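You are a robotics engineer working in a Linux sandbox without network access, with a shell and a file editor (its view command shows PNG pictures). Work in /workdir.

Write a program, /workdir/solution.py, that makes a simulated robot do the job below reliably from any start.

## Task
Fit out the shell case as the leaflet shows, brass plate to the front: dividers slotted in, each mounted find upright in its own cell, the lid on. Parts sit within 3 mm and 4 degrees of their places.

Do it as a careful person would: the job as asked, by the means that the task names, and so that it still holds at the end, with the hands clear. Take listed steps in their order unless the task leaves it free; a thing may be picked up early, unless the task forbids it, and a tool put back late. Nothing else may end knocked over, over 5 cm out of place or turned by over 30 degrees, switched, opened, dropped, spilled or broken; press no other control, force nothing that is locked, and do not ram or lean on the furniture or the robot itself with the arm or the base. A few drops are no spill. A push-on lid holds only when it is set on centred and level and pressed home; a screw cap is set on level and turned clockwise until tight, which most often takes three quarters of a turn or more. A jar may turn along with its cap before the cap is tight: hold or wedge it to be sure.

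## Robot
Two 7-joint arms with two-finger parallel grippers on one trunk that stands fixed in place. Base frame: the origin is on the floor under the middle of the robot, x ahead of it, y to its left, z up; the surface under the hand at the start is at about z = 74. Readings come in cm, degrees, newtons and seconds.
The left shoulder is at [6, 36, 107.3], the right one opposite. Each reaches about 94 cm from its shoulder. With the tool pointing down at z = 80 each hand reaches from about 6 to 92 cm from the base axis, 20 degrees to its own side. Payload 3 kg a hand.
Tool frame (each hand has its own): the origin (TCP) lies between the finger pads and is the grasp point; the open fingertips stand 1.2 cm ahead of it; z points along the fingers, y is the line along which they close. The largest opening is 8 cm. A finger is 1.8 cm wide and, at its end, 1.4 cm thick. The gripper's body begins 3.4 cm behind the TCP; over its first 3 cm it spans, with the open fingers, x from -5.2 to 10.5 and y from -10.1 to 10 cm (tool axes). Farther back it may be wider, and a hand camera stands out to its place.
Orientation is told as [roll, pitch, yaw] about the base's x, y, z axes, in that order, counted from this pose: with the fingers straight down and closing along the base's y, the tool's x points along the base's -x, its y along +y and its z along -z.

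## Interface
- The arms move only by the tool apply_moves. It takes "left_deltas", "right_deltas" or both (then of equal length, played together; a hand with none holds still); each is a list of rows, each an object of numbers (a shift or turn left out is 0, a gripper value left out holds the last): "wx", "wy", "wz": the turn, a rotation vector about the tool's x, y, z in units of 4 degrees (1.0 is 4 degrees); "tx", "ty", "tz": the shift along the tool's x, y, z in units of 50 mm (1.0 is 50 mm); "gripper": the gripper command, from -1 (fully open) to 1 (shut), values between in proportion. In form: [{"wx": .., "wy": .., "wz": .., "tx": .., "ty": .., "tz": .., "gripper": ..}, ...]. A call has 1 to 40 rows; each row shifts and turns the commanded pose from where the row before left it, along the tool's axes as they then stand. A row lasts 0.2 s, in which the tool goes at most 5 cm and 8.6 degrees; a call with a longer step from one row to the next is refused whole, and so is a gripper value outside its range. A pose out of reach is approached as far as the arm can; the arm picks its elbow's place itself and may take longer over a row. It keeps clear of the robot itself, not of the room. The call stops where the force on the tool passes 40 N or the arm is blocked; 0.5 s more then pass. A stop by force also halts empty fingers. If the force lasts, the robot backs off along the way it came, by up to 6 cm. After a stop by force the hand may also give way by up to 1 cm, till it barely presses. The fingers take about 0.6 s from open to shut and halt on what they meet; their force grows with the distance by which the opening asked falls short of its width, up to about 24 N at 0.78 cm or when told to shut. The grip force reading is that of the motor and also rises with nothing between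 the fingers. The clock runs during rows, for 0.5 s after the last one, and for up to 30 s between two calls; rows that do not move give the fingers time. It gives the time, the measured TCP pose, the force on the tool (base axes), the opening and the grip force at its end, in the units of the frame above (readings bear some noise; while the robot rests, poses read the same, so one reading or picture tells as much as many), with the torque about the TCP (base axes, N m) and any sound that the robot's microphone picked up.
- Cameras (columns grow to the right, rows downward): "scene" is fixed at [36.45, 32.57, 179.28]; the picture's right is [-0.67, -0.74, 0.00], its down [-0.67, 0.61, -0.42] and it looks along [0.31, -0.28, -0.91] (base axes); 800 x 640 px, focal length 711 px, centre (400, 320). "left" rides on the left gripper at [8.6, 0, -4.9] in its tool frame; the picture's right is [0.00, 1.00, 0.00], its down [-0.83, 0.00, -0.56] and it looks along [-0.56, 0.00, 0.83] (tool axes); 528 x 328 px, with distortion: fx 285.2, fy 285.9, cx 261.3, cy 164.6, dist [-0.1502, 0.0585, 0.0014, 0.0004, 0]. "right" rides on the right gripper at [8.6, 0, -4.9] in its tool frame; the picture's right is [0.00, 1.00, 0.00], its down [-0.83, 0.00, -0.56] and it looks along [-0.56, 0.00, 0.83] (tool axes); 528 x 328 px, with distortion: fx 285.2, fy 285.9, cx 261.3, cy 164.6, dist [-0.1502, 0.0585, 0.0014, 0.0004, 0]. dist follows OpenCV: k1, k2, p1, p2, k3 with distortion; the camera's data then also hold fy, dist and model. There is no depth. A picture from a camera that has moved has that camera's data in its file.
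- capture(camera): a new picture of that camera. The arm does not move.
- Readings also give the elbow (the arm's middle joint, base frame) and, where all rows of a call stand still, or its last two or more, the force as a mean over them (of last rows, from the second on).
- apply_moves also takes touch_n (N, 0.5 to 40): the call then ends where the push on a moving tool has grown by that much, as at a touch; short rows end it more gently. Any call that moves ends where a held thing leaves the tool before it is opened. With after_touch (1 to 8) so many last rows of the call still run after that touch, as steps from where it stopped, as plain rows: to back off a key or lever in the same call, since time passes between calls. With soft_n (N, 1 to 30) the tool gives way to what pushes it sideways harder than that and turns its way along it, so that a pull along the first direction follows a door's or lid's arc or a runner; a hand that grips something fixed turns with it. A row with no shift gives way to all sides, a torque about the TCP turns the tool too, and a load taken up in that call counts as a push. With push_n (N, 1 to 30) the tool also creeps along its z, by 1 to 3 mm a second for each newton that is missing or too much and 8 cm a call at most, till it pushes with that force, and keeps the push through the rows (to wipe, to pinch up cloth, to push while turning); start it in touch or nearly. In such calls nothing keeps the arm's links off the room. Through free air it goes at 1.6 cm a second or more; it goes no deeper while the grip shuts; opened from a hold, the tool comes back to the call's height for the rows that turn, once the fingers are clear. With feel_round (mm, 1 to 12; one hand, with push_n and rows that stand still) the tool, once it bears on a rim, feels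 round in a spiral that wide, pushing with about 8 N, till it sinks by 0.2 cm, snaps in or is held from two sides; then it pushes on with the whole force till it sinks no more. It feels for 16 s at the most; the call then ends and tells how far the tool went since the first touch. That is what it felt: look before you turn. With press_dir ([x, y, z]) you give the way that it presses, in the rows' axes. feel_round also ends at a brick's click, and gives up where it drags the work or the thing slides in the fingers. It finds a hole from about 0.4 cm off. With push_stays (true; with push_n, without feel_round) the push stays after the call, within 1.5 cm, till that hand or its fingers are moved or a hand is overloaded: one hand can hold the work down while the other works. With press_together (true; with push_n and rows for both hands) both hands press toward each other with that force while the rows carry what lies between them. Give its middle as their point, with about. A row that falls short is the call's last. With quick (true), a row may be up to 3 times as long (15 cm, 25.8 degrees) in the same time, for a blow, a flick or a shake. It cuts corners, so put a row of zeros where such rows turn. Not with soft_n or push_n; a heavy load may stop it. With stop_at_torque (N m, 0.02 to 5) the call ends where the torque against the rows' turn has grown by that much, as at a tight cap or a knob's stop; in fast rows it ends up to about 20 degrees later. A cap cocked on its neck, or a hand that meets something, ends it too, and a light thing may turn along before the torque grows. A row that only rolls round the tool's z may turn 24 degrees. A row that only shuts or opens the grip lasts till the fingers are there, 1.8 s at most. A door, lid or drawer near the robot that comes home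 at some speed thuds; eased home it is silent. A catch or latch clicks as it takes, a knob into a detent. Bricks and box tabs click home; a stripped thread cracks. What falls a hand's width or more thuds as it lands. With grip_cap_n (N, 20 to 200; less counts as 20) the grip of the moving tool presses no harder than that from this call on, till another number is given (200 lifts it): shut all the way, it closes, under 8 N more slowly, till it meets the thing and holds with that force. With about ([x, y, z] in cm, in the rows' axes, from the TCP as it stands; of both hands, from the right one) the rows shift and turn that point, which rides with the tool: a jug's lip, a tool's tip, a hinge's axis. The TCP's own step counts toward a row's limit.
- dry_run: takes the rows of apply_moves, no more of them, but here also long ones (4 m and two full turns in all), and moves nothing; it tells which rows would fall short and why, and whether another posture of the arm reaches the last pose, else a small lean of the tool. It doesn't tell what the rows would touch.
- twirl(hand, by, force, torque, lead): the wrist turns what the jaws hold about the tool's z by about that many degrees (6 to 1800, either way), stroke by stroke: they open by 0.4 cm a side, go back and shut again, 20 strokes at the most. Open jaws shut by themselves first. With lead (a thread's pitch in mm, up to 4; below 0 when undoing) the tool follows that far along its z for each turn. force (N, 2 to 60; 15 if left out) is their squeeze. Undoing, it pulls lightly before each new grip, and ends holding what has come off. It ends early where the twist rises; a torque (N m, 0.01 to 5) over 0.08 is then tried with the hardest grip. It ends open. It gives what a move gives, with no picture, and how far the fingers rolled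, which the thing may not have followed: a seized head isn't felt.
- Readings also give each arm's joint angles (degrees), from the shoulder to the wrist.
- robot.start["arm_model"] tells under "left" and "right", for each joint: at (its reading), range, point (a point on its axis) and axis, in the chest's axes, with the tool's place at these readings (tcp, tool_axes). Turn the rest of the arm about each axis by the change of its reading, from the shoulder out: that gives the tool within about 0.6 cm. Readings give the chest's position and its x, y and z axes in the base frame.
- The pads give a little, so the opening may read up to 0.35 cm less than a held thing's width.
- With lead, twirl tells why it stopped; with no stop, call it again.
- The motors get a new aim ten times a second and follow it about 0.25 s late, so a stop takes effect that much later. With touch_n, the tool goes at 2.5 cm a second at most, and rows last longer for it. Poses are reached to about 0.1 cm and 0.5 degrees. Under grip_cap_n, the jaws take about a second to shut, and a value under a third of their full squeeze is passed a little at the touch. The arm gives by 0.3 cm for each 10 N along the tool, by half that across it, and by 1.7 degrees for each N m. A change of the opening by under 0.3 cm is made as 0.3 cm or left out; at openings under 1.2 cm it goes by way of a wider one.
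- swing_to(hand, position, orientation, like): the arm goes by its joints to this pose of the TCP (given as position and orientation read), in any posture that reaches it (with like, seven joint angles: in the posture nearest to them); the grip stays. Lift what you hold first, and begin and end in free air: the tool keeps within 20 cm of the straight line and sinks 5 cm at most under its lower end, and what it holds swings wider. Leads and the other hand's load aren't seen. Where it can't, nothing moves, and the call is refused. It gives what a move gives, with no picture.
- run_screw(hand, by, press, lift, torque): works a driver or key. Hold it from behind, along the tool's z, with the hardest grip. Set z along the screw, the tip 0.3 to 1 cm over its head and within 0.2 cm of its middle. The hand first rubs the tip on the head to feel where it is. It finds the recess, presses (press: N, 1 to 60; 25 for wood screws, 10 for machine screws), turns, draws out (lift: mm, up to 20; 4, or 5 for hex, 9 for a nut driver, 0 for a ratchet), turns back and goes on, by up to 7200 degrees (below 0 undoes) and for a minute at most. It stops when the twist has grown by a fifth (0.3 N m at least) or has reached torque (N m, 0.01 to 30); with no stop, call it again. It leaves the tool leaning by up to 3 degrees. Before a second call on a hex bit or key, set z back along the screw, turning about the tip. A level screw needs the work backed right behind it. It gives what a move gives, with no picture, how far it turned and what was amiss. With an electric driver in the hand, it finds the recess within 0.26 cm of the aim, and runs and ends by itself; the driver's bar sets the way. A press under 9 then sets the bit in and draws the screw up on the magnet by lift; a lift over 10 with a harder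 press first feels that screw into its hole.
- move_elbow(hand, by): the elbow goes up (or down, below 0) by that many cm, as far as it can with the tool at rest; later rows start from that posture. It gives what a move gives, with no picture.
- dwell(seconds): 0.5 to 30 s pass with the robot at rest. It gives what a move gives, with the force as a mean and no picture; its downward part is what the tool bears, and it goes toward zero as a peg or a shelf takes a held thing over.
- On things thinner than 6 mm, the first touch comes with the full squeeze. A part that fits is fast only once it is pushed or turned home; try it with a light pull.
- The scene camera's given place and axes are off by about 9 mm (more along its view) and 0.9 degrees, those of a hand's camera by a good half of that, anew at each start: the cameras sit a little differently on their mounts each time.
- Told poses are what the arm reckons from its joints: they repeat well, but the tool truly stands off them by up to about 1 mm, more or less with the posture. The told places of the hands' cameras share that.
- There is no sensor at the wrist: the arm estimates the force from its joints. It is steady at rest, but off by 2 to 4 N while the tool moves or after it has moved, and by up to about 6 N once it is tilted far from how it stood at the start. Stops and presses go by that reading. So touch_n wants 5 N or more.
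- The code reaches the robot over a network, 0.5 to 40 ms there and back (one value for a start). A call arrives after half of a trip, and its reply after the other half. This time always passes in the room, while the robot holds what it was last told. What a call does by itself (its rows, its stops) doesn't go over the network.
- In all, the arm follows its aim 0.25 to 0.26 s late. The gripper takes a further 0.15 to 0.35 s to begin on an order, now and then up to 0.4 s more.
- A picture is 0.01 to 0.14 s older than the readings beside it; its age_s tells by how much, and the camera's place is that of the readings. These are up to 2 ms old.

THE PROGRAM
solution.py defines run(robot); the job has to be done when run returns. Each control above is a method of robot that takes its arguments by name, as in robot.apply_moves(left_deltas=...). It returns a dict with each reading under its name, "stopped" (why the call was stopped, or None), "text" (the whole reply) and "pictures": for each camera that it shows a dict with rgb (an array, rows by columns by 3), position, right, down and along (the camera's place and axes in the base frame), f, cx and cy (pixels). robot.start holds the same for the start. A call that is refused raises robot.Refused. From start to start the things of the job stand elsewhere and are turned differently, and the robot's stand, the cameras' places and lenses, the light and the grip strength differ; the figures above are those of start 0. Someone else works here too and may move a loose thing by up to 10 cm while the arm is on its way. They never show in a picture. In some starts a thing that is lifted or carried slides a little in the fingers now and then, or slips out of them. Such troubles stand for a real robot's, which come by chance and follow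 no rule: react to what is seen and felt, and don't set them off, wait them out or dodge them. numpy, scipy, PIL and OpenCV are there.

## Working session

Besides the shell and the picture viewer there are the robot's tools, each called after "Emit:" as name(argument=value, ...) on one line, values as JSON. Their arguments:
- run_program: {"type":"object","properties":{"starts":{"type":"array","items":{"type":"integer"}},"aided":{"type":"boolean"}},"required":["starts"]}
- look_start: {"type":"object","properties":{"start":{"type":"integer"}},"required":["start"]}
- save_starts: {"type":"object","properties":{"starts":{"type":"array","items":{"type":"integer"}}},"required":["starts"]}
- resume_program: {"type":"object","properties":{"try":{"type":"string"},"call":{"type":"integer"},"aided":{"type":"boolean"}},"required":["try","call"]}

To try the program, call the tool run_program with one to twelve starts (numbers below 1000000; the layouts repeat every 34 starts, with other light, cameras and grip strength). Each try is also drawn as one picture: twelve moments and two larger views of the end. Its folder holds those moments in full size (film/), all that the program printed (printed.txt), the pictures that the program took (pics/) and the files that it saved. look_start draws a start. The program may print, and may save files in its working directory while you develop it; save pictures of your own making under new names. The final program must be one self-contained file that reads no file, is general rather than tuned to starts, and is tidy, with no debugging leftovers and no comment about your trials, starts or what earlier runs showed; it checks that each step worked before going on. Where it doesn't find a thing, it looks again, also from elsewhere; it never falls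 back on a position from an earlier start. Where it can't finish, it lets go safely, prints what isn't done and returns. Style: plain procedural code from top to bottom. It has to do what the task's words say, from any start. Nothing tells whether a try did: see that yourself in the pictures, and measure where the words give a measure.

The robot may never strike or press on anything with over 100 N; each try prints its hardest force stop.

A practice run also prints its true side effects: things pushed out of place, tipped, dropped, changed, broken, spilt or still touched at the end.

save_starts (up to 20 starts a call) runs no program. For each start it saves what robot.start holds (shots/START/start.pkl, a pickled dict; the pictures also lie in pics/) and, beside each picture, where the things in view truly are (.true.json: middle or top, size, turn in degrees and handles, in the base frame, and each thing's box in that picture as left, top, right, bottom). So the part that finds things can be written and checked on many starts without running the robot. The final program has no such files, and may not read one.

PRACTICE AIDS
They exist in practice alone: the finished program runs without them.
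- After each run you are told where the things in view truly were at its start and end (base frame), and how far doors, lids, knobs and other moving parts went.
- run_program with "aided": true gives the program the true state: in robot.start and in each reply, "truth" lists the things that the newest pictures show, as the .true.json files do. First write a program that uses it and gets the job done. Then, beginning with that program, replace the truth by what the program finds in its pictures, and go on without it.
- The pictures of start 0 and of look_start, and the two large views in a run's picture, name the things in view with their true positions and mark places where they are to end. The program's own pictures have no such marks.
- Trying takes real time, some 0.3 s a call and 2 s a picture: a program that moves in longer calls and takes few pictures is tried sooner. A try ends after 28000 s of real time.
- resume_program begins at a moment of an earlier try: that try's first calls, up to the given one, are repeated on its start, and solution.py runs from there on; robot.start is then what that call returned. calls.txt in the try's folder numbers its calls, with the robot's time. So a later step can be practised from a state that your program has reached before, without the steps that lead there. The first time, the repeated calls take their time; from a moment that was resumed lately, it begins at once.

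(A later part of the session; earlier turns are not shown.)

```bash
cd /workdir && cat mk.sh full.py src/dbg.py && cat src/a_head.py src/b_geom.py src/c_motion.py
```

```text
#!/bin/bash
# usage: mk.sh experiment.py
cd /workdir; cat src/[a-z]_*.py src/dbg.py "$@" > solution.py; python3 -m py_compile solution.py
def run(robot):
    try:
        _run(_Counter(robot))
        mark("end")
    except Exception:
        import traceback; traceback.print_exc(file=__import__("sys").stdout)
    print("\n" * 2500)


# ---- development shim
import pickle as _pk, base64 as _b64, zlib as _zl
_n = [0]; _calls = [0]
class _Counter:
    def __init__(self, robot): self._r = robot
    def __getattr__(self, k):
        f = getattr(self._r, k)
        if not callable(f) or isinstance(f, type): return f
        def g(*a, **kw):
            _calls[0] += 1
            return f(*a, **kw)
        return g
def _keep(): return {k: x for k, x in world.items() if k not in ("robot", "reply")}
def look(camera):
    r = world["robot"].capture(camera=camera)
    picture = r["pictures"][camera]
    v = view_of(picture, camera) if camera == "scene" else view_of(picture, camera, tool_now(camera), reading(camera, "finger_gap"))
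    _n[0] += 1
    v["n"] = _n[0]
    world["truth"] = r.get("truth")
    _pk.dump(dict(picture=picture, camera=camera, tool=v["tool"], gap=v["gap"], world=_keep(), time=world["reply"]["time"], call=_calls[0]), open("v%03d.pkl" % _n[0], "wb"))
    return v
def mark(tag):
    print("MARK", tag, "call", _calls[0], "t=%.0f" % world["reply"]["time"])
    _pk.dump(dict(world=_keep(), call=_calls[0]), open("m_%s.pkl" % tag.replace(" ", "_"), "wb"))
np.set_printoptions(precision=2, suppress=True, linewidth=160)
def ps(T):
    t, y = tilt_and_yaw(T)
    return "[%.2f %.2f %.2f | y %.2f t %.2f %.2f]" % (*T[:3, 3], y, t[0], t[1])
def st(h, tag=""):
    print("  ", tag, h, "t=%.0f" % world["reply"]["time"], ps(tool_now(h) @ pose_of((0, 0, 0), TOOL_DOWN)), "F", reading(h, "wrist_force"), "gap", reading(h, "finger_gap"), reading(h, "grasp_force"), (world["reply"]["stopped"] or "")[:60], [v for k, v in world["reply"].items() if "sound" in k or "heard" in k] or "")
def truths(name, src=None):
    return [t for t in (src or world.get("truth") or []) if name in t["name"]]
def pt(name):
    for t in truths(name): print("      T", t["name"], t["centre"], wrapped(t["yaw"] + 90), t["tilt"])
def begin(robot, state=None):
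    world.update(robot=_Counter(robot), reply=robot.start, mount={c: np.zeros(6) for c in ("left", "right", "scene")}, gains={c: np.ones(3, np.float32) for c in ("left", "right", "scene")}, skew={c: np.eye(4) for c in ("left", "right", "scene")},
                 boards={}, finds={}, holding=None, shut=False, stock={"long":"left","short":"right"}, lid=flat_pose((0,0,0)), placed=[], slotted=[], drawn={"case": 0, "left": 0, "right": 0}, tag="")
    world["aim"] = {h: tool_now(h) for h in SIDE}
    if state:
        d = _pk.loads(_zl.decompress(_b64.b64decode(state))); world.update(d["world"]); _calls[0] = d["call"]
_send = send
def send(hand, rows, **options):
    stopped = _send(hand, rows, **options)
    r = world["reply"]
    snd = [str(v) for k, v in r.items() if ("sound" in k or "heard" in k) and v]
    snd += [l[:120] for l in r["text"].splitlines() if any(w in l.lower() for w in ("thud", "sound", "microph", "heard"))]
    if (stopped and "changed by as much" not in stopped) or snd:
        print("EVENT call", _calls[0], "t=%.0f" % r["time"], hand, ps(tool_now(hand) @ pose_of((0, 0, 0), TOOL_DOWN)), "gap", reading(hand, "finger_gap"), (stopped or "")[:150], snd)
    return stopped
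_run = run
_slips = [0]
def dbg_slip(hand):
    at = world["slipped_at"].copy()
    v = look_from_afar(hand, at * (1, 1, 0) + (0, 0, 75), 30)
    T = sorted(world.get("truth") or [], key=lambda t: np.hypot(*(np.array(t["centre"]) - at)[:2]))
    T = [t for t in T if "board" not in t["name"] and "shell case" not in t["name"]]
    _slips[0] += 1
    print("EVENT slip", _slips[0], "view", v["n"], at, "; ".join("%s %s y%d t%d" % (t["name"].replace("mounted ", ""), t["centre"], wrapped(t["yaw"] + 90), t["tilt"]) for t in T[:2]))
    mark("slip%d" % _slips[0])
"""Fits out the shell case: long dividers, short dividers, nine mounted finds, lid.

Lengths are in cm and angles in degrees. A pose is a 4 x 4 matrix in the base frame. A part's
origin is the middle of its underside; the case's x axis points away from its brass plate.
"""
from itertools import product

import cv2
import numpy as np
from scipy import ndimage
from scipy.spatial.transform import Rotation

# The robot.
SHOULDER = {"left": np.array([6.0, 36.0, 107.3]), "right": np.array([6.0, -36.0, 107.3])}
SIDE = {"left": 1, "right": -1}
OTHER = {"left": "right", "right": "left"}
ARM_LENGTH = 71.9
WRIST_BACK, WRIST_ASIDE = 20.7, 8.8
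WRIST_MIDDLE, WRIST_SWING = 45.0, 147.0
FINGERTIP, FINGER_HALF, FINGER_THICK, FINGER_STRAIGHT, FINGER_FLARE = 1.2, 0.88, 1.52, 1.8, 0.58
MAX_GAP = 8.0
CAMERA_PLACE = np.array([8.6, 0.0, -4.9])
CAMERA_AXIS = np.array([-0.562, 0.0, 0.827])
TOOL_DOWN = np.diag([-1.0, 1.0, -1.0])
UP = np.array([0.0, 0.0, 1.0])
TOUCH, JAM = 6.0, 12.0

# The parts.
TABLE = 74.0
CLEAR = TABLE + 10
BOARD_HALF, BOARD_THICK = (17.0, 13.0), 0.8
HOLDERS_AHEAD, HOLDER_HALF = (9.8, 14.6), (1.2, 10.7)
CASE_HALF, CASE_INSIDE, CASE_HEIGHT, CASE_FLOOR = (10.3, 11.5), (9.1, 10.3), 4.6, 1.2
CASE_DEPTH = CASE_HEIGHT - CASE_FLOOR
CELL_PITCH, CELL_HALF = (6.2, 7.0), (2.9, 3.3)
LABEL_AHEAD, LABEL_HALF = 2.3, (0.44, 2.9)
DIVIDER_LENGTH = {"long": 21.3, "short": 18.9}
DIVIDER_THICK, DIVIDER_HEIGHT = 0.4, 2.6
MOUNT_RADIUS, MOUNT_HEIGHT = 1.9, 1.2
LID_LIP, LID_TOP, LID_FRAME, KNOB_TOP = 0.6, 1.4, 1.9, 3.4
FELT = np.array([170.0, 157.0, 122.0])

# The leaflet's plan: where the dividers stand, and the finds from the far left to the near right.
SLOTS = [("long", (3.1, 0.0), 0.0), ("long", (-3.1, 0.0), 0.0), ("short", (0.0, 3.5), 90.0), ("short", (0.0, -3.5), 90.0)]
FINDS = ["pink scallop", "green sea glass", "white sand dollar",
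         "brown cockle", "orange starfish", "purple scallop",
         "blue sea glass", "beige whelk", "yellow cockle"]

# Per find: the shell's red, green and blue share and brightness; the dark share near it and farther out.
FIND_LOOKS = {"pink scallop": (0.447, 0.288, 0.265, 1.14, 0.07, 0),
              "green sea glass": (0.257, 0.444, 0.299, 0.77, 0.50, 0),
              "white sand dollar": (0.347, 0.341, 0.313, 1.30, 0.13, 0),
              "brown cockle": (0.463, 0.323, 0.214, 0.70, 0.29, 0),
              "orange starfish": (0.499, 0.330, 0.171, 1.25, 0.25, 0),
              "purple scallop": (0.357, 0.268, 0.374, 0.72, 0.11, 0),
              "blue sea glass": (0.208, 0.331, 0.461, 0.90, 0.55, 0),
              "beige whelk": (0.399, 0.338, 0.261, 1.03, 0.58, 0),
              "yellow cockle": (0.452, 0.387, 0.161, 1.07, 0.25, 0)}
LOOKS_SPREAD, LOOKS_MOST = (0.018, 0.01, 0.018, 0.18, 0.12, 0.12), (99, 99, 99, 6, 5, 5)

# The shells, turned as in the leaflet: their rims (half or a fifth of a regular one), where ribs meet.
SHELL_RIM = {
    "green sea glass": ((0.06, -1.63), (0.9, -1.0), (1.25, -0.31), (1.12, 0.08), (-0.02, 1.31), (-0.45, 1.5),
                        (-0.89, 1.06), (-0.99, 0.4), (-0.75, -0.75), (-0.49, -1.43), (-0.26, -1.66)),
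    "blue sea glass": ((0.25, -1.4), (0.72, -0.96), (1.09, 0.06), (1.11, 0.47), (0.68, 1.24), (-0.03, 1.66),
                       (-0.82, 0.99), (-1.05, 0.3), (-0.67, -0.56), (0.0, -1.29)),
    "beige whelk": ((0, -1.78), (0.65, -1.22), (0.72, -0.72), (0.1, 1.3), (-0.1, 1.3), (-0.72, -0.72), (-0.65, -1.22)),
    "cockle": ((1.44, 0), (1.33, 0.93), (0.84, 1.48), (0.34, 1.65), (0.11, 1.61), (-0.21, 1.63), (-0.43, 1.49),
               (-0.7, 1.44), (-0.84, 1.24), (-1.12, 1.08), (-1.2, 0.81), (-1.41, 0.57), (-1.39, 0.3), (-1.49, 0)),
    "scallop": ((1.7, 0), (1.68, 0.65), (1.25, 0.8), (0.9, 1.57), (0.5, 1.93), (0, 2.05), (-0.69, 1.88),
                (-1.41, 1.18), (-1.62, 0.5), (-1.66, 0)),
    "orange starfish": ((1.75, -0.2), (1.75, 0.2), (0.93, 0.68)),
    "white sand dollar": ((1.67, 0), (1.59, 0.52), (1.35, 0.98), (0.98, 1.35))}
RIM_HEIGHT = 1.4
HINGE = {"scallop": 1.55, "cockle": 1.5}
FIVEFOLD = ("orange starfish", "white sand dollar")
STEEP = ("green sea glass", "blue sea glass", "beige whelk")
PALE = ("beige whelk", "white sand dollar")
PETAL_ANGLE = 54.0

# How the work is done: the case's place, the TCP's height on a part, the fingertips' in a cell.
CASE_WORKS_AT, MOST_PULL, MAY_STAY = 65.0, 9.0, 4.0
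SLIDE_STEP = 0.4
DIVIDER_GRIPS, END_AHEAD, DIVIDER_GAP, DIVIDER_CARRY = (2.2, 2.8), 7.6, 1.8, TABLE + 8.6
KNOB_GRIP, LID_CARRY = 2.8, TABLE + 10
FIND_GRIP, FIND_GAP, FIND_CARRY = 2.0, 4.8, TABLE + 7.2
CELL_YAWS, SCALLOP_TWIST = (38, -38, 142, -142), 1.7
TIPS_IN_MIDDLE, TIPS_AT_WALL = 0.9, 1.6
FIND_OFF, FIND_TURN_OFF, BESIDE_WHELK = 0.2, 2.6, (1.75, 1.2)

# What the program knows at the moment; run() fills it.
world = {}


class Trouble(Exception):
    """A step cannot be finished."""


class Slipped(Exception):
    """The carried part has left the fingers."""


# ---------------------------------------------------------------- geometry

def turned(vector):
    return Rotation.from_rotvec(vector, degrees=True).as_matrix()


def turn_vector(matrix):
    return Rotation.from_matrix(matrix[:3, :3]).as_rotvec(degrees=True)


def pose_of(position=(0, 0, 0), turn=np.eye(3)):
    pose = np.eye(4)
    pose[:3, :3], pose[:3, 3] = turn, position
    return pose


def flat_pose(position, yaw=0.0):
    return pose_of(position, turned(UP * yaw))


def shifted(pose, shift):
    return pose_of(shift) @ pose


def at_height(pose, z):
    return shifted(pose, UP * (z - pose[2, 3]))


def nudged(pose, change):
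    """The pose turned by change[:3] and shifted by change[3:] in its own axes."""
    return pose @ pose_of(change[3:], turned(change[:3]))


def inverse(pose):
    return np.linalg.inv(pose)


def carried(pose, points):
    return np.asarray(points, float) @ pose[:3, :3].T + pose[:3, 3]


def unit(vectors):
    return vectors / np.maximum(np.linalg.norm(vectors, axis=-1, keepdims=True), 1e-9)


def wrapped(angle, period=360.0):
    return (angle + period / 2) % period - period / 2


def heading(vector):
    return np.degrees(np.arctan2(vector[1], vector[0]))


def tilt_and_yaw(turn):
    """Splits a turn into a yaw followed by a tilt about a level axis."""
    axis = turn[:3, 2]
    tilt = unit(np.cross(UP, axis)) * np.degrees(np.arccos(np.clip(axis[2], -1, 1)))
    return tilt, heading(turned(-tilt) @ turn[:3, 0])


def tilt_of(pose):
    return np.degrees(np.arccos(np.clip(pose[2, 2], -1, 1)))


def yaw_of(pose):
    return tilt_and_yaw(pose)[1]


def apart(first, second):
    """Distance and angle between two poses."""
    step = inverse(first) @ second
    return np.linalg.norm(step[:3, 3]), np.linalg.norm(turn_vector(step))


def beyond_edge(pose, half, points):
    """How far points lie outside a rectangle, as seen from above; negative inside."""
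    over = np.abs(carried(inverse(pose), points)[..., :2]) - half
    return np.linalg.norm(np.maximum(over, 0), axis=-1) + np.minimum(over.max(-1), 0)


def tool_pose(position, yaw=0.0, lean=0.0):
    """Fingers down; a positive lean about their closing line lifts the camera's side."""
    return pose_of(position, turned(UP * yaw) @ turned([0, lean, 0]) @ TOOL_DOWN)


# ---------------------------------------------------------------- moving the arms

def reading(hand, name):
    return world["reply"][f"{hand}_{name}"]


def tool_now(hand):
    turn = Rotation.from_euler("xyz", reading(hand, "orientation"), degrees=True).as_matrix()
    return world["skew"][hand] @ pose_of(reading(hand, "position"), turn @ TOOL_DOWN)


def bearing(hand, position):
    return heading(np.asarray(position) - SHOULDER[hand])


def tool_angles(hand, pose):
    """Tilt and yaw of the tool, the yaw counted the way that the wrist can turn."""
    tilt, yaw = tilt_and_yaw(pose[:3, :3] @ TOOL_DOWN)
    middle = bearing(hand, pose[:3, 3]) - SIDE[hand] * WRIST_MIDDLE
    return tilt, middle + wrapped(yaw - middle)


def spare_reach(hand, pose):
    """How much arm is left at this pose; negative where the arm or the wrist falls short."""
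    middle = bearing(hand, pose[:3, 3]) - SIDE[hand] * WRIST_MIDDLE
    if abs(tool_angles(hand, pose)[1] - middle) > WRIST_SWING:
        return -99.0
    axis = pose[:3, 2]
    flange = pose[:3, 3] - WRIST_BACK * axis - SHOULDER[hand]
    along = flange @ axis
    across = np.linalg.norm(flange - along * axis) - WRIST_ASIDE
    return ARM_LENGTH - np.hypot(along, across)


def way_between(hand, start, end, step, turn):
    """Evenly spaced poses from start (left out) to end."""
    (tilt0, yaw0), (tilt1, yaw1) = tool_angles(hand, start), tool_angles(hand, end)
    shift = end[:3, 3] - start[:3, 3]
    angle = np.hypot(np.linalg.norm(tilt1 - tilt0), yaw1 - yaw0)
    count = int(np.ceil(max(np.linalg.norm(shift) / step, angle / turn, 1)))
    return [pose_of(start[:3, 3] + part * shift,
                    turned(tilt0 + part * (tilt1 - tilt0))
                    @ turned(UP * (yaw0 + part * (yaw1 - yaw0))) @ TOOL_DOWN)
            for part in np.arange(1, count + 1) / count]


def send(hand, rows, **options):
    world["reply"] = world["robot"].apply_moves(**{f"{hand}_deltas": rows}, **options)
    return world["reply"]["stopped"]


def move(hand, *goals, step=4.0, turn=7.0, rest=1, **options):
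    """Takes the tool through the goals in straight lines; tells whether it got to the last."""
    way = [world["aim"][hand]]
    for goal in goals:
        way += way_between(hand, way[-1], goal, step, turn)
    way += [way[-1]] * rest
    for first in range(0, len(way) - 1, 40):
        part = way[first:first + 41]
        steps = [inverse(a) @ b for a, b in zip(part, part[1:])]
        rows = [dict(zip(("wx", "wy", "wz", "tx", "ty", "tz"),
                         np.r_[turn_vector(s) / 4, s[:3, 3] / 5].round(6).tolist())) for s in steps]
        stopped = send(hand, rows, **options)
        distance, angle = apart(part[-1], tool_now(hand))
        short = bool(stopped) or distance > 0.6 or angle > 2.5
        world["aim"][hand] = tool_now(hand) if short else part[-1]
        if world["holding"] == hand and reading(hand, "finger_gap") < 0.15:
            world["holding"], world["slipped_at"] = None, tool_now(hand)[:3, 3]
            dbg_slip(hand)
            raise Slipped
        if short:
            return False
    return True


def settle(hand, goal, within=0.05, tries=4):
    """Corrects what the joints leave over at a goal."""
    for _ in range(tries):
        now = tool_now(hand)
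        distance, angle = apart(now, goal)
        if distance < within and angle < 6 * within:
            return
        error = inverse(now) @ goal
        move(hand, nudged(world["aim"][hand], 0.6 * np.r_[turn_vector(error), error[:3, 3]]))


def set_gap(hand, gap, **options):
    send(hand, [{"gripper": float(1 - 2 * gap / MAX_GAP)}] * 3, **options)
    if gap == 0 or world["holding"] == hand:
        world["holding"] = hand if gap == 0 else None
    return reading(hand, "finger_gap")


def creep(hand, goal, step=0.3, turn=0.5):
    """Goes on in short steps, each making up for the last one's error; False at a touch."""
    planned = tool_now(hand)
    for target in way_between(hand, planned, goal, step, turn):
        error = inverse(tool_now(hand)) @ planned
        if error[2, 3] > 0.25:
            return False
        aim = nudged(world["aim"][hand] @ inverse(planned) @ target, 0.8 * np.r_[turn_vector(error), error[:3, 3]])
        if not move(hand, aim, touch_n=TOUCH):
            return False
        planned = target
    return True


def rise(hand, height, step=1.0):
    """Straight up to a height, if the hand is below it."""
    aim = world["aim"][hand]
    return aim[2, 3] >= height or move(hand, at_height(aim, height), step=step)


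def park(hand):
    place = tool_pose((42, SIDE[hand] * 40, 100))
    if apart(world["aim"][hand], place)[0] > 1:
        rise(hand, CLEAR + 4, step=3)
        move(hand, place)


def travel(hand, goal, height=CLEAR, step=4.0):
    """Up, over and down to a goal, with the other hand out of the way."""
    park(OTHER[hand])
    start = world["aim"][hand]
    way = [at_height(pose, height) for pose in (start, goal) if pose[2, 3] < height - 0.01]
    return move(hand, *way, goal, step=step, rest=3)


def nearer_hand(point):
    return "left" if point[1] > 0 else "right"
```

```bash
cd /workdir && cat src/d_vision.py src/e_parts.py
```

```text
# ---------------------------------------------------------------- cameras

def tints(colours):
    """Shares of red, green and blue."""
    return (colours + 4) / (colours.sum(-1, keepdims=True) + 12)


def warmth(colours):
    return tints(colours) @ np.float32([1, 0, -1])


def view_of(picture, camera, tool=None, gap=MAX_GAP):
    axes = np.array([picture["right"], picture["down"], picture["along"]], float).T
    told = world["skew"][camera] @ pose_of(picture["position"], Rotation.from_matrix(axes).as_matrix())
    return {"camera": camera, "told": told, "pose": nudged(told, world["mount"][camera]),
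            "image": picture["rgb"].astype(np.float32) * world["gains"][camera],
            "focal": np.array([picture["f"], picture.get("fy", picture["f"])], float),
            "centre": np.array([picture["cx"], picture["cy"]], float),
            "dist": np.array(picture.get("dist", np.zeros(5)), float), "tool": tool, "gap": gap}


def look(camera):
    picture = world["robot"].capture(camera=camera)["pictures"][camera]
    if camera == "scene":
        return view_of(picture, camera)
    return view_of(picture, camera, tool_now(camera), reading(camera, "finger_gap"))


def project(view, points, camera_pose=None):
    """Pixels of points; those behind or far beside the camera land outside the picture."""
    local = carried(inverse(view["pose"] if camera_pose is None else camera_pose), points)
    depth = np.maximum(local[..., 2], 0.01)
    x, y = np.clip(local[..., 0] / depth, -1.5, 1.5), np.clip(local[..., 1] / depth, -1.5, 1.5)
    k1, k2, p1, p2, k3 = view["dist"]
    r2 = x * x + y * y
    radial = 1 + r2 * (k1 + r2 * (k2 + r2 * k3))
    bent = np.stack([x * radial + 2 * p1 * x * y + p2 * (r2 + 2 * x * x),
                     y * radial + p1 * (r2 + 2 * y * y) + 2 * p2 * x * y], -1)
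    return bent * view["focal"] + view["centre"]


def sample(image, pixels):
    """The image's values at an array of pixels, rows by columns by 2."""
    return cv2.remap(image, pixels.astype(np.float32), None, cv2.INTER_LINEAR, borderMode=cv2.BORDER_REPLICATE)


def open_pixels(view):
    """Mask of the pixels that the hand's own fingers do not cover."""
    if "open" not in view:
        mask = np.ones(view["image"].shape[:2], np.uint8)
        if view["tool"] is not None:
            for side in (-1, 1):
                for low, high in (((-0.1, 1.55, 1.35), (-0.1, 1.55, -0.7)), ((-0.1, 1.55, -0.6), (0.6, 2.8, -3.0))):
                    corners = [(x, side * (view["gap"] / 2 + y), z)
                               for x in (-1.1, 1.1) for inner, outer, z in (low, high) for y in (inner, outer)]
                    pixels = project(view, carried(view["tool"], corners))
                    cv2.fillConvexPoly(mask, cv2.convexHull(pixels.astype(np.int32)), 0)
        mask[:3], mask[-3:], mask[:, :3], mask[:, -3:] = 0, 0, 0, 0
        view["open"] = cv2.erode(mask, np.ones((5, 5), np.uint8)).astype(np.float32)
    return view["open"]


def in_sight(view, pixels):
    return sample(open_pixels(view), pixels.reshape(-1, 1, 2) if pixels.ndim == 2 else pixels).reshape(pixels.shape[:-1]) > 0.9


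def plane_points(pose, half, grain):
    """A grid on the pose's xy plane: rows follow its y, columns its x."""
    xs, ys = (np.arange(-round(h / grain), round(h / grain) + 1) * grain for h in half)
    x, y = np.meshgrid(xs, ys)
    return carried(pose, np.stack([x, y, 0 * x], -1))


def top_view(view, points):
    """The colours at a grid of points, and which of them are in sight."""
    pixels = project(view, points)
    return sample(view["image"], pixels), in_sight(view, pixels)


def looking_at(target, distance, yaw=0.0, lean=0.0):
    """The tool pose whose camera has the target in the middle of its picture."""
    pose = tool_pose(target, yaw, lean)
    return pose @ pose_of(-CAMERA_PLACE - distance * CAMERA_AXIS)


# ---------------------------------------------------------------- fitting outlines

def edge(points, along, outward, colour):
    """Outline samples: point, direction, outward direction, and the colour that rises outward."""
    points = np.atleast_2d(points)
    return np.hstack([points] + [np.broadcast_to(v, (len(points), np.shape(v)[-1])) for v in (along, outward, colour)])


def straight_edge(middle, along, half, outward, colour, spacing=0.4):
    steps = np.linspace(-half, half, max(2, int(2 * half / spacing) + 1))
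    return edge(np.asarray(middle, float) + np.outer(steps, along), along, outward, colour)


def hidden(points, eye, boxes):
    """Which points lie behind one of the boxes, each a pose of its middle and half sizes."""
    behind = np.zeros(len(points), bool)
    for pose, half in boxes:
        start, end = carried(inverse(pose), eye), carried(inverse(pose), points)
        with np.errstate(divide="ignore", invalid="ignore"):
            low, high = ((side * (np.array(half) - 0.03) - start) / (end - start) for side in (-1, 1))
        enter, leave = np.minimum(low, high).max(1), np.maximum(low, high).min(1)
        behind |= (enter < leave) & (enter < 1) & (leave > 0)
    return behind


def find_edges(view, pose, outline, width):
    """Seeks each outline sample in the picture, across its edge and within width pixels."""
    edges = outline(carried(inverse(pose), view["pose"][:3, 3]))
    edges = edges[~hidden(carried(pose, edges[:, :3]), view["pose"][:3, 3], view.get("screens", []))]
    points = edges[:, :3]
    pixels, ahead, outside = (project(view, carried(pose, points + 0.02 * v)) for v in (0, edges[:, 3:6], edges[:, 6:9]))
    along = unit(ahead - pixels)
    normals = along[:, ::-1] * (-1, 1)
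    normals *= np.where(((outside - pixels) * normals).sum(1) < 0, -1, 1)[:, None]
    keep = in_sight(view, pixels)
    edges, pixels, along, normals = edges[keep], pixels[keep], along[keep], normals[keep]
    if not keep.any():
        return {"points": points[:0], "pixels": pixels, "normals": normals, "found": keep[:0]}
    steps = np.arange(-width - 2, width + 2.01, 0.25)
    line = pixels[:, None] + steps[:, None] * normals[:, None]
    colours = sum(sample(view["image"], line + k * along[:, None]) for k in (-1.5, -0.5, 0.5, 1.5)) / 4
    slopes = 4 * ndimage.gaussian_filter1d(np.dstack([colours, 400 * warmth(colours)]), 3, axis=1, order=1)
    weights = edges[:, None, 9:]
    rise = np.where(weights.any(-1), (slopes * weights).sum(-1), 0.6 * np.linalg.norm(slopes, axis=-1)) * in_sight(view, line)
    peak = (rise[:, 8:-8] >= rise[:, 7:-9]) & (rise[:, 8:-8] > rise[:, 9:-7])
    best = (rise[:, 8:-8] * peak * (1 - 0.5 * (steps[8:-8] / width) ** 2)).argmax(1) + 8
    rows = np.arange(len(best))
    before, top, after = (rise[rows, best + k] for k in (-1, 0, 1))
    offset = steps[best] + 0.125 * np.clip((before - after) / np.minimum(before - 2 * top + after, -1e-6), -2, 2)
    return {"points": edges[:, :3], "pixels": pixels + offset[:, None] * normals, "normals": normals,
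            "found": (top > 2.5) & peak[rows, best - 8]}


def fit_outline(views, pose, outline, spread, widths=(12, 6, 3, 2), mount_spread=None, slack=0.0):
    """Moves a part's pose till its outline lies on the pictures' edges.

    spread tells how far each of the six freedoms may be off. With mount_spread the camera's
    place on its hand is fitted too. Gives the pose, the share of the outline in sight that was
    matched, and how uncertain each freedom remains.
    """
    camera = views[0]["camera"]
    spread = np.r_[spread, np.zeros(6) if mount_spread is None else mount_spread]
    free = np.flatnonzero(spread)
    values = np.zeros(12)

    def misses(values):
        moved = nudged(pose, values[:6])
        return np.concatenate([
            ((project(view, carried(moved, seen["points"]), nudged(view["told"], mount + values[6:]))
              - seen["pixels"]) * seen["normals"]).sum(1) for view, seen in zip(views, sought)])

    mount = world["mount"][camera]
    for width in widths:
        for view in views:
            view["pose"] = nudged(view["told"], mount + values[6:])
        sought = [find_edges(view, nudged(pose, values[:6]), outline, width) for view in views]
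        found = np.concatenate([seen["found"] for seen in sought])
        if found.sum() < 8:
            return pose, 0.0, spread[:6]
        miss = misses(values)
        slopes = np.stack([(misses(values + 0.01 * np.eye(12)[k]) - miss) / 0.01 for k in free], 1)
        change = np.zeros(len(free))
        for scale in np.geomspace(width, max(0.5, width / 6), 8):
            weight = found / (1 + ((miss + slopes @ change) / scale) ** 2) ** 2
            normal = slopes.T @ (weight[:, None] * slopes) + np.diag(spread[free] ** -2)
            change = -np.linalg.solve(normal, slopes.T @ (weight * miss) + values[free] / spread[free] ** 2)
        values[free] += change
    world["mount"][camera] = mount + values[6:]
    doubt = np.zeros(12)
    doubt[free] = np.sqrt(np.diag(np.linalg.inv(normal)))
    return nudged(pose, values[:6]), np.mean(found & (np.abs(misses(values)) < max(1.2, slack))), doubt[:6]


# ---------------------------------------------------------------- the parts' outlines

# Weights of red, green, blue and warmth that rise across an edge.
LESS_TEAL = (1.0, 0.0, -1.0, 0.0)
MORE_TEAL = (-1.0, 0.0, 1.0, 0.0)
WARMER = (0.0, 0.0, 0.0, 1.0)
GREENER = (-0.5, 1.0, -0.5, 0.0)
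LESS_BLUE = (0.0, 0.0, -1.0, 0.0)
BRIGHTER = (0.4, 0.4, 0.2, 0.0)
DARKER = (-0.3, -0.5, -0.3, 0.0)
ANY_CHANGE = (0.0, 0.0, 0.0, 0.0)
ON_TABLE = (0, 0, 3, 2, 2, 0)


def walls():
    """For each wall of an upright box: its axis, its outward direction and its direction."""
    return [(k, side * np.eye(3)[k], np.eye(3)[1 - k]) for k in (0, 1) for side in (-1, 1)]


def box_outline(eye, half, bottom, top, colour, spacing=0.4):
    """The silhouette of an upright box as seen from the eye."""
    edges = []
    for k, outward, along in walls():
        facing = eye @ outward > half[k]
        edges.append(straight_edge(outward * half[k] + UP * (bottom if facing else top), along,
                                   max(half[1 - k] - 0.4, 0.4 * half[1 - k]), outward, colour, spacing))
        for side in (-1, 1):
            if facing and side * eye @ along < half[1 - k]:
                corner = outward * half[k] + side * along * half[1 - k] + UP * (top + bottom) / 2
                edges.append(straight_edge(corner, UP, 0.35 * (top - bottom), side * along, colour, 0.3))
    return np.vstack(edges)


def sighted_at(points, eye, height):
    """Where the lines from the eye to the points pass a height."""
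    return points + (eye - points) * ((height - points[:, 2]) / (eye[2] - points[:, 2]))[:, None]


def inside_case(edges, eye):
    """Those edges that the eye sees through the case's opening."""
    at_rim = sighted_at(edges[:, :3], eye, CASE_HEIGHT)
    return edges[(edges[:, 2] >= CASE_HEIGHT) | (np.abs(at_rim[:, :2]) < np.array(CASE_INSIDE) - 0.15).all(1)]


def case_outline(eye):
    """The case's silhouette, and the border of what shows of its floor between the slots."""
    inner = []
    for k, outward, along in walls():
        base = outward * CASE_INSIDE[k] + UP * (CASE_HEIGHT if eye @ outward > CASE_INSIDE[k] else CASE_FLOOR + 0.02)
        inner += [straight_edge(base + along * cell * CELL_PITCH[1 - k], along, CELL_PITCH[1 - k] / 2 - 0.7, -outward, LESS_TEAL)
                  for cell in (-1, 0, 1)]
    return np.vstack([box_outline(eye, CASE_HALF, 0, CASE_HEIGHT, LESS_TEAL), inside_case(np.vstack(inner), eye)])


def empty_case_outline(eye):
    """The case with the labels on its floor."""
    labels = [straight_edge(np.array([row * CELL_PITCH[0] + LABEL_AHEAD, column * CELL_PITCH[1], CASE_FLOOR])
                            + outward * LABEL_HALF[k], along, LABEL_HALF[1 - k] - 0.25, outward, LESS_BLUE, 0.7)
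              for k, outward, along in walls() for row in (-1, 0, 1) for column in (-1, 0, 1)]
    return np.vstack([case_outline(eye), inside_case(np.vstack(labels), eye)])


def grid_outline(eye):
    """The edges of the tops of the four dividers in the case."""
    return np.vstack([straight_edge(outward * (CELL_PITCH[k] + side * DIVIDER_THICK) / 2 + UP * (CASE_FLOOR + DIVIDER_HEIGHT),
                                    along, CASE_INSIDE[1 - k] - 1, side * outward, DARKER)
                      for k, outward, along in walls() for side in (-1, 1)])


def lid_outline(eye, bottom=LID_LIP, top=LID_TOP):
    inside = np.array(CASE_HALF) - LID_FRAME
    inner = [straight_edge(outward * inside[k] + UP * top, along, inside[1 - k] - 0.5, -outward,
                           LESS_TEAL if eye @ outward > inside[k] else DARKER) for k, outward, along in walls()]
    return np.vstack([box_outline(eye, CASE_HALF, bottom, top, LESS_TEAL), *inner])


def shut_case_outline(eye):
    return lid_outline(eye, 0, CASE_HEIGHT - LID_LIP + LID_TOP)


def board_outline(eye):
    return box_outline(eye, BOARD_HALF, 0, BOARD_THICK, WARMER, 0.8)


def divider_outline(kind):
    return lambda eye: box_outline(eye, (DIVIDER_THICK / 2, DIVIDER_LENGTH[kind] / 2), 0, DIVIDER_HEIGHT, WARMER, 0.3)


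def end_outline(kind, colour):
    """A divider's -y end and the top edges that lead to it, as seen from straight above."""
    across, along, _ = np.eye(3)
    end = -DIVIDER_LENGTH[kind] / 2
    edges = [straight_edge((0, end, 0), across, 0.12, -along, colour, 0.015)]
    edges += [straight_edge((side * DIVIDER_THICK / 2, end + 3, DIVIDER_HEIGHT), along, 2.8, side * across, colour, 0.12)
              for side in (-1, 1)]
    return lambda eye: np.vstack(edges)


def mount_outline(eye):
    """The silhouette of a find's dark mount."""
    angles = np.radians(np.arange(0, 360, 7.5))
    outward = np.stack([np.cos(angles), np.sin(angles), 0 * angles], 1)
    facing = outward @ eye - MOUNT_RADIUS
    rim = (MOUNT_RADIUS - 0.02) * outward + np.where(facing > 0, 0, MOUNT_HEIGHT)[:, None] * UP
    return edge(rim, np.cross(UP, outward), outward, BRIGHTER)


def round_outline(name):
    """What shows of a find however it is turned: its mount, or the scallop that hides the mount."""
    if "scallop" not in name:
        return mount_outline
    outward = unit(mount_outline(UP)[:, :3] * (1, 1, 0))
    return lambda eye: edge(1.8 * outward + RIM_HEIGHT * UP, np.cross(UP, outward), outward, GREENER)


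def shell_corners(name):
    """The corners of a shell's rim, anticlockwise."""
    kind = name.split()[-1]
    corners = np.array(SHELL_RIM[kind if kind in HINGE else name])
    if kind in HINGE:
        corners = np.vstack([corners[:-1], corners[:0:-1] * (1, -1)])
    if name in FIVEFOLD:
        corners = np.vstack([corners @ turned(UP * 72 * k)[:2, :2].T for k in range(5)])
    return np.c_[corners, np.full(len(corners), RIM_HEIGHT)]


def beyond_rim(name, places):
    """How far places, given as x + iy, lie outside a shell's rim, counted from its middle."""
    corners = shell_corners(name) @ (1, 1j, 0)
    rim = np.linspace(corners, np.roll(corners, -1), 8, endpoint=False).ravel()
    return np.abs(places) - np.interp(np.angle(places), np.angle(rim), np.abs(rim), period=2 * np.pi)


def shell_outline(name):
    corners = shell_corners(name)
    colour = GREENER if "scallop" in name else DARKER
    rim = [straight_edge((a + b) / 2, unit(b - a), 0.35 * np.linalg.norm(b - a), np.cross(unit(b - a), UP), colour, 0.1)
           for a, b in zip(corners, np.roll(corners, -1, 0))]
    return lambda eye: np.vstack(rim)


def find_outline(name):
    """A find as seen from above: the shell's rim, and the mount where it shows beyond that."""
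    corners, rim = shell_corners(name)[:, :2].astype(np.float32), shell_outline(name)

    def outline(eye):
        mount = mount_outline(eye)
        level = sighted_at(mount[:, :3], eye, RIM_HEIGHT)
        inside = [cv2.pointPolygonTest(corners, (x, y), True) for x, y, _ in level.tolist()]
        return np.vstack([rim(eye), mount[np.array(inside) < -0.12]])
    return outline


def ring_colours(view, pose, height, radii):
    """The colours on rings round a find's middle at every half degree, and their places as x + iy."""
    places = np.outer(radii, np.exp(1j * np.radians(np.arange(0, 360, 0.5))))
    points = np.stack([places.real, places.imag, np.full(places.shape, height)], -1)
    return top_view(view, carried(pose, points))[0], places


def shell_turn(view, name, pose):
    """By about how much a find is turned against the given pose, from a view from above."""
    kind = name.split()[-1]
    if kind in HINGE:
        radii = np.arange(0.5, 1.35, 0.025)
        colours, places = ring_colours(view, pose, 1.7, radii)
        shade = ndimage.gaussian_filter(np.log(colours.sum(-1) + 1), (1, 3), mode=("nearest", "wrap"))
        slope = np.gradient(shade, radii, axis=0) + 1j * np.gradient(shade, np.radians(0.5), axis=1) / radii[:, None]
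        seen = -slope ** 2 / (np.abs(slope) ** 2 + np.median(np.abs(slope)) ** 2)
        ribs = (places - HINGE[kind]) / places
        expected = (ribs / np.abs(ribs)) ** 2 * (np.abs(places - HINGE[kind]) > 0.7)
    elif name == "white sand dollar":
        colours, places = ring_colours(view, pose, 1.8, np.arange(0.4, 1.0, 0.025))
        seen = ndimage.grey_closing(colours.sum(-1), (1, 31), mode="wrap") - colours.sum(-1)
        expected = np.cos(5 * (np.angle(places) - np.radians(PETAL_ANGLE)))
    else:
        colours, places = ring_colours(view, pose, RIM_HEIGHT, np.arange(0.3, 1.8, 0.025))
        low, high = np.percentile(colours.max(-1), (12, 88))
        seen = np.clip(4 * (colours.max(-1) - low) / (high - low) - 0.8, 0, 1)
        expected = beyond_rim(name, places) < 0
    match = np.fft.ifft(np.fft.fft(seen) * np.fft.fft(expected).conj()).real.sum(0)
    return wrapped(0.5 * match.argmax(), 72 if name in FIVEFOLD else 360)


def fit_find(view, name, pose, outline):
    """A find's pose from a view from above, and the share of its outline that was matched."""
    for widths in ((5, 3), (3, 2, 1.5)):
        pose = nudged(pose, (0, 0, shell_turn(view, name, pose), 0, 0, 0))
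        pose, share, _ = fit_outline([view], pose, outline, (0, 0, 4 * ("dollar" not in name), 1, 1, 0.05), widths)
    return pose, share
```

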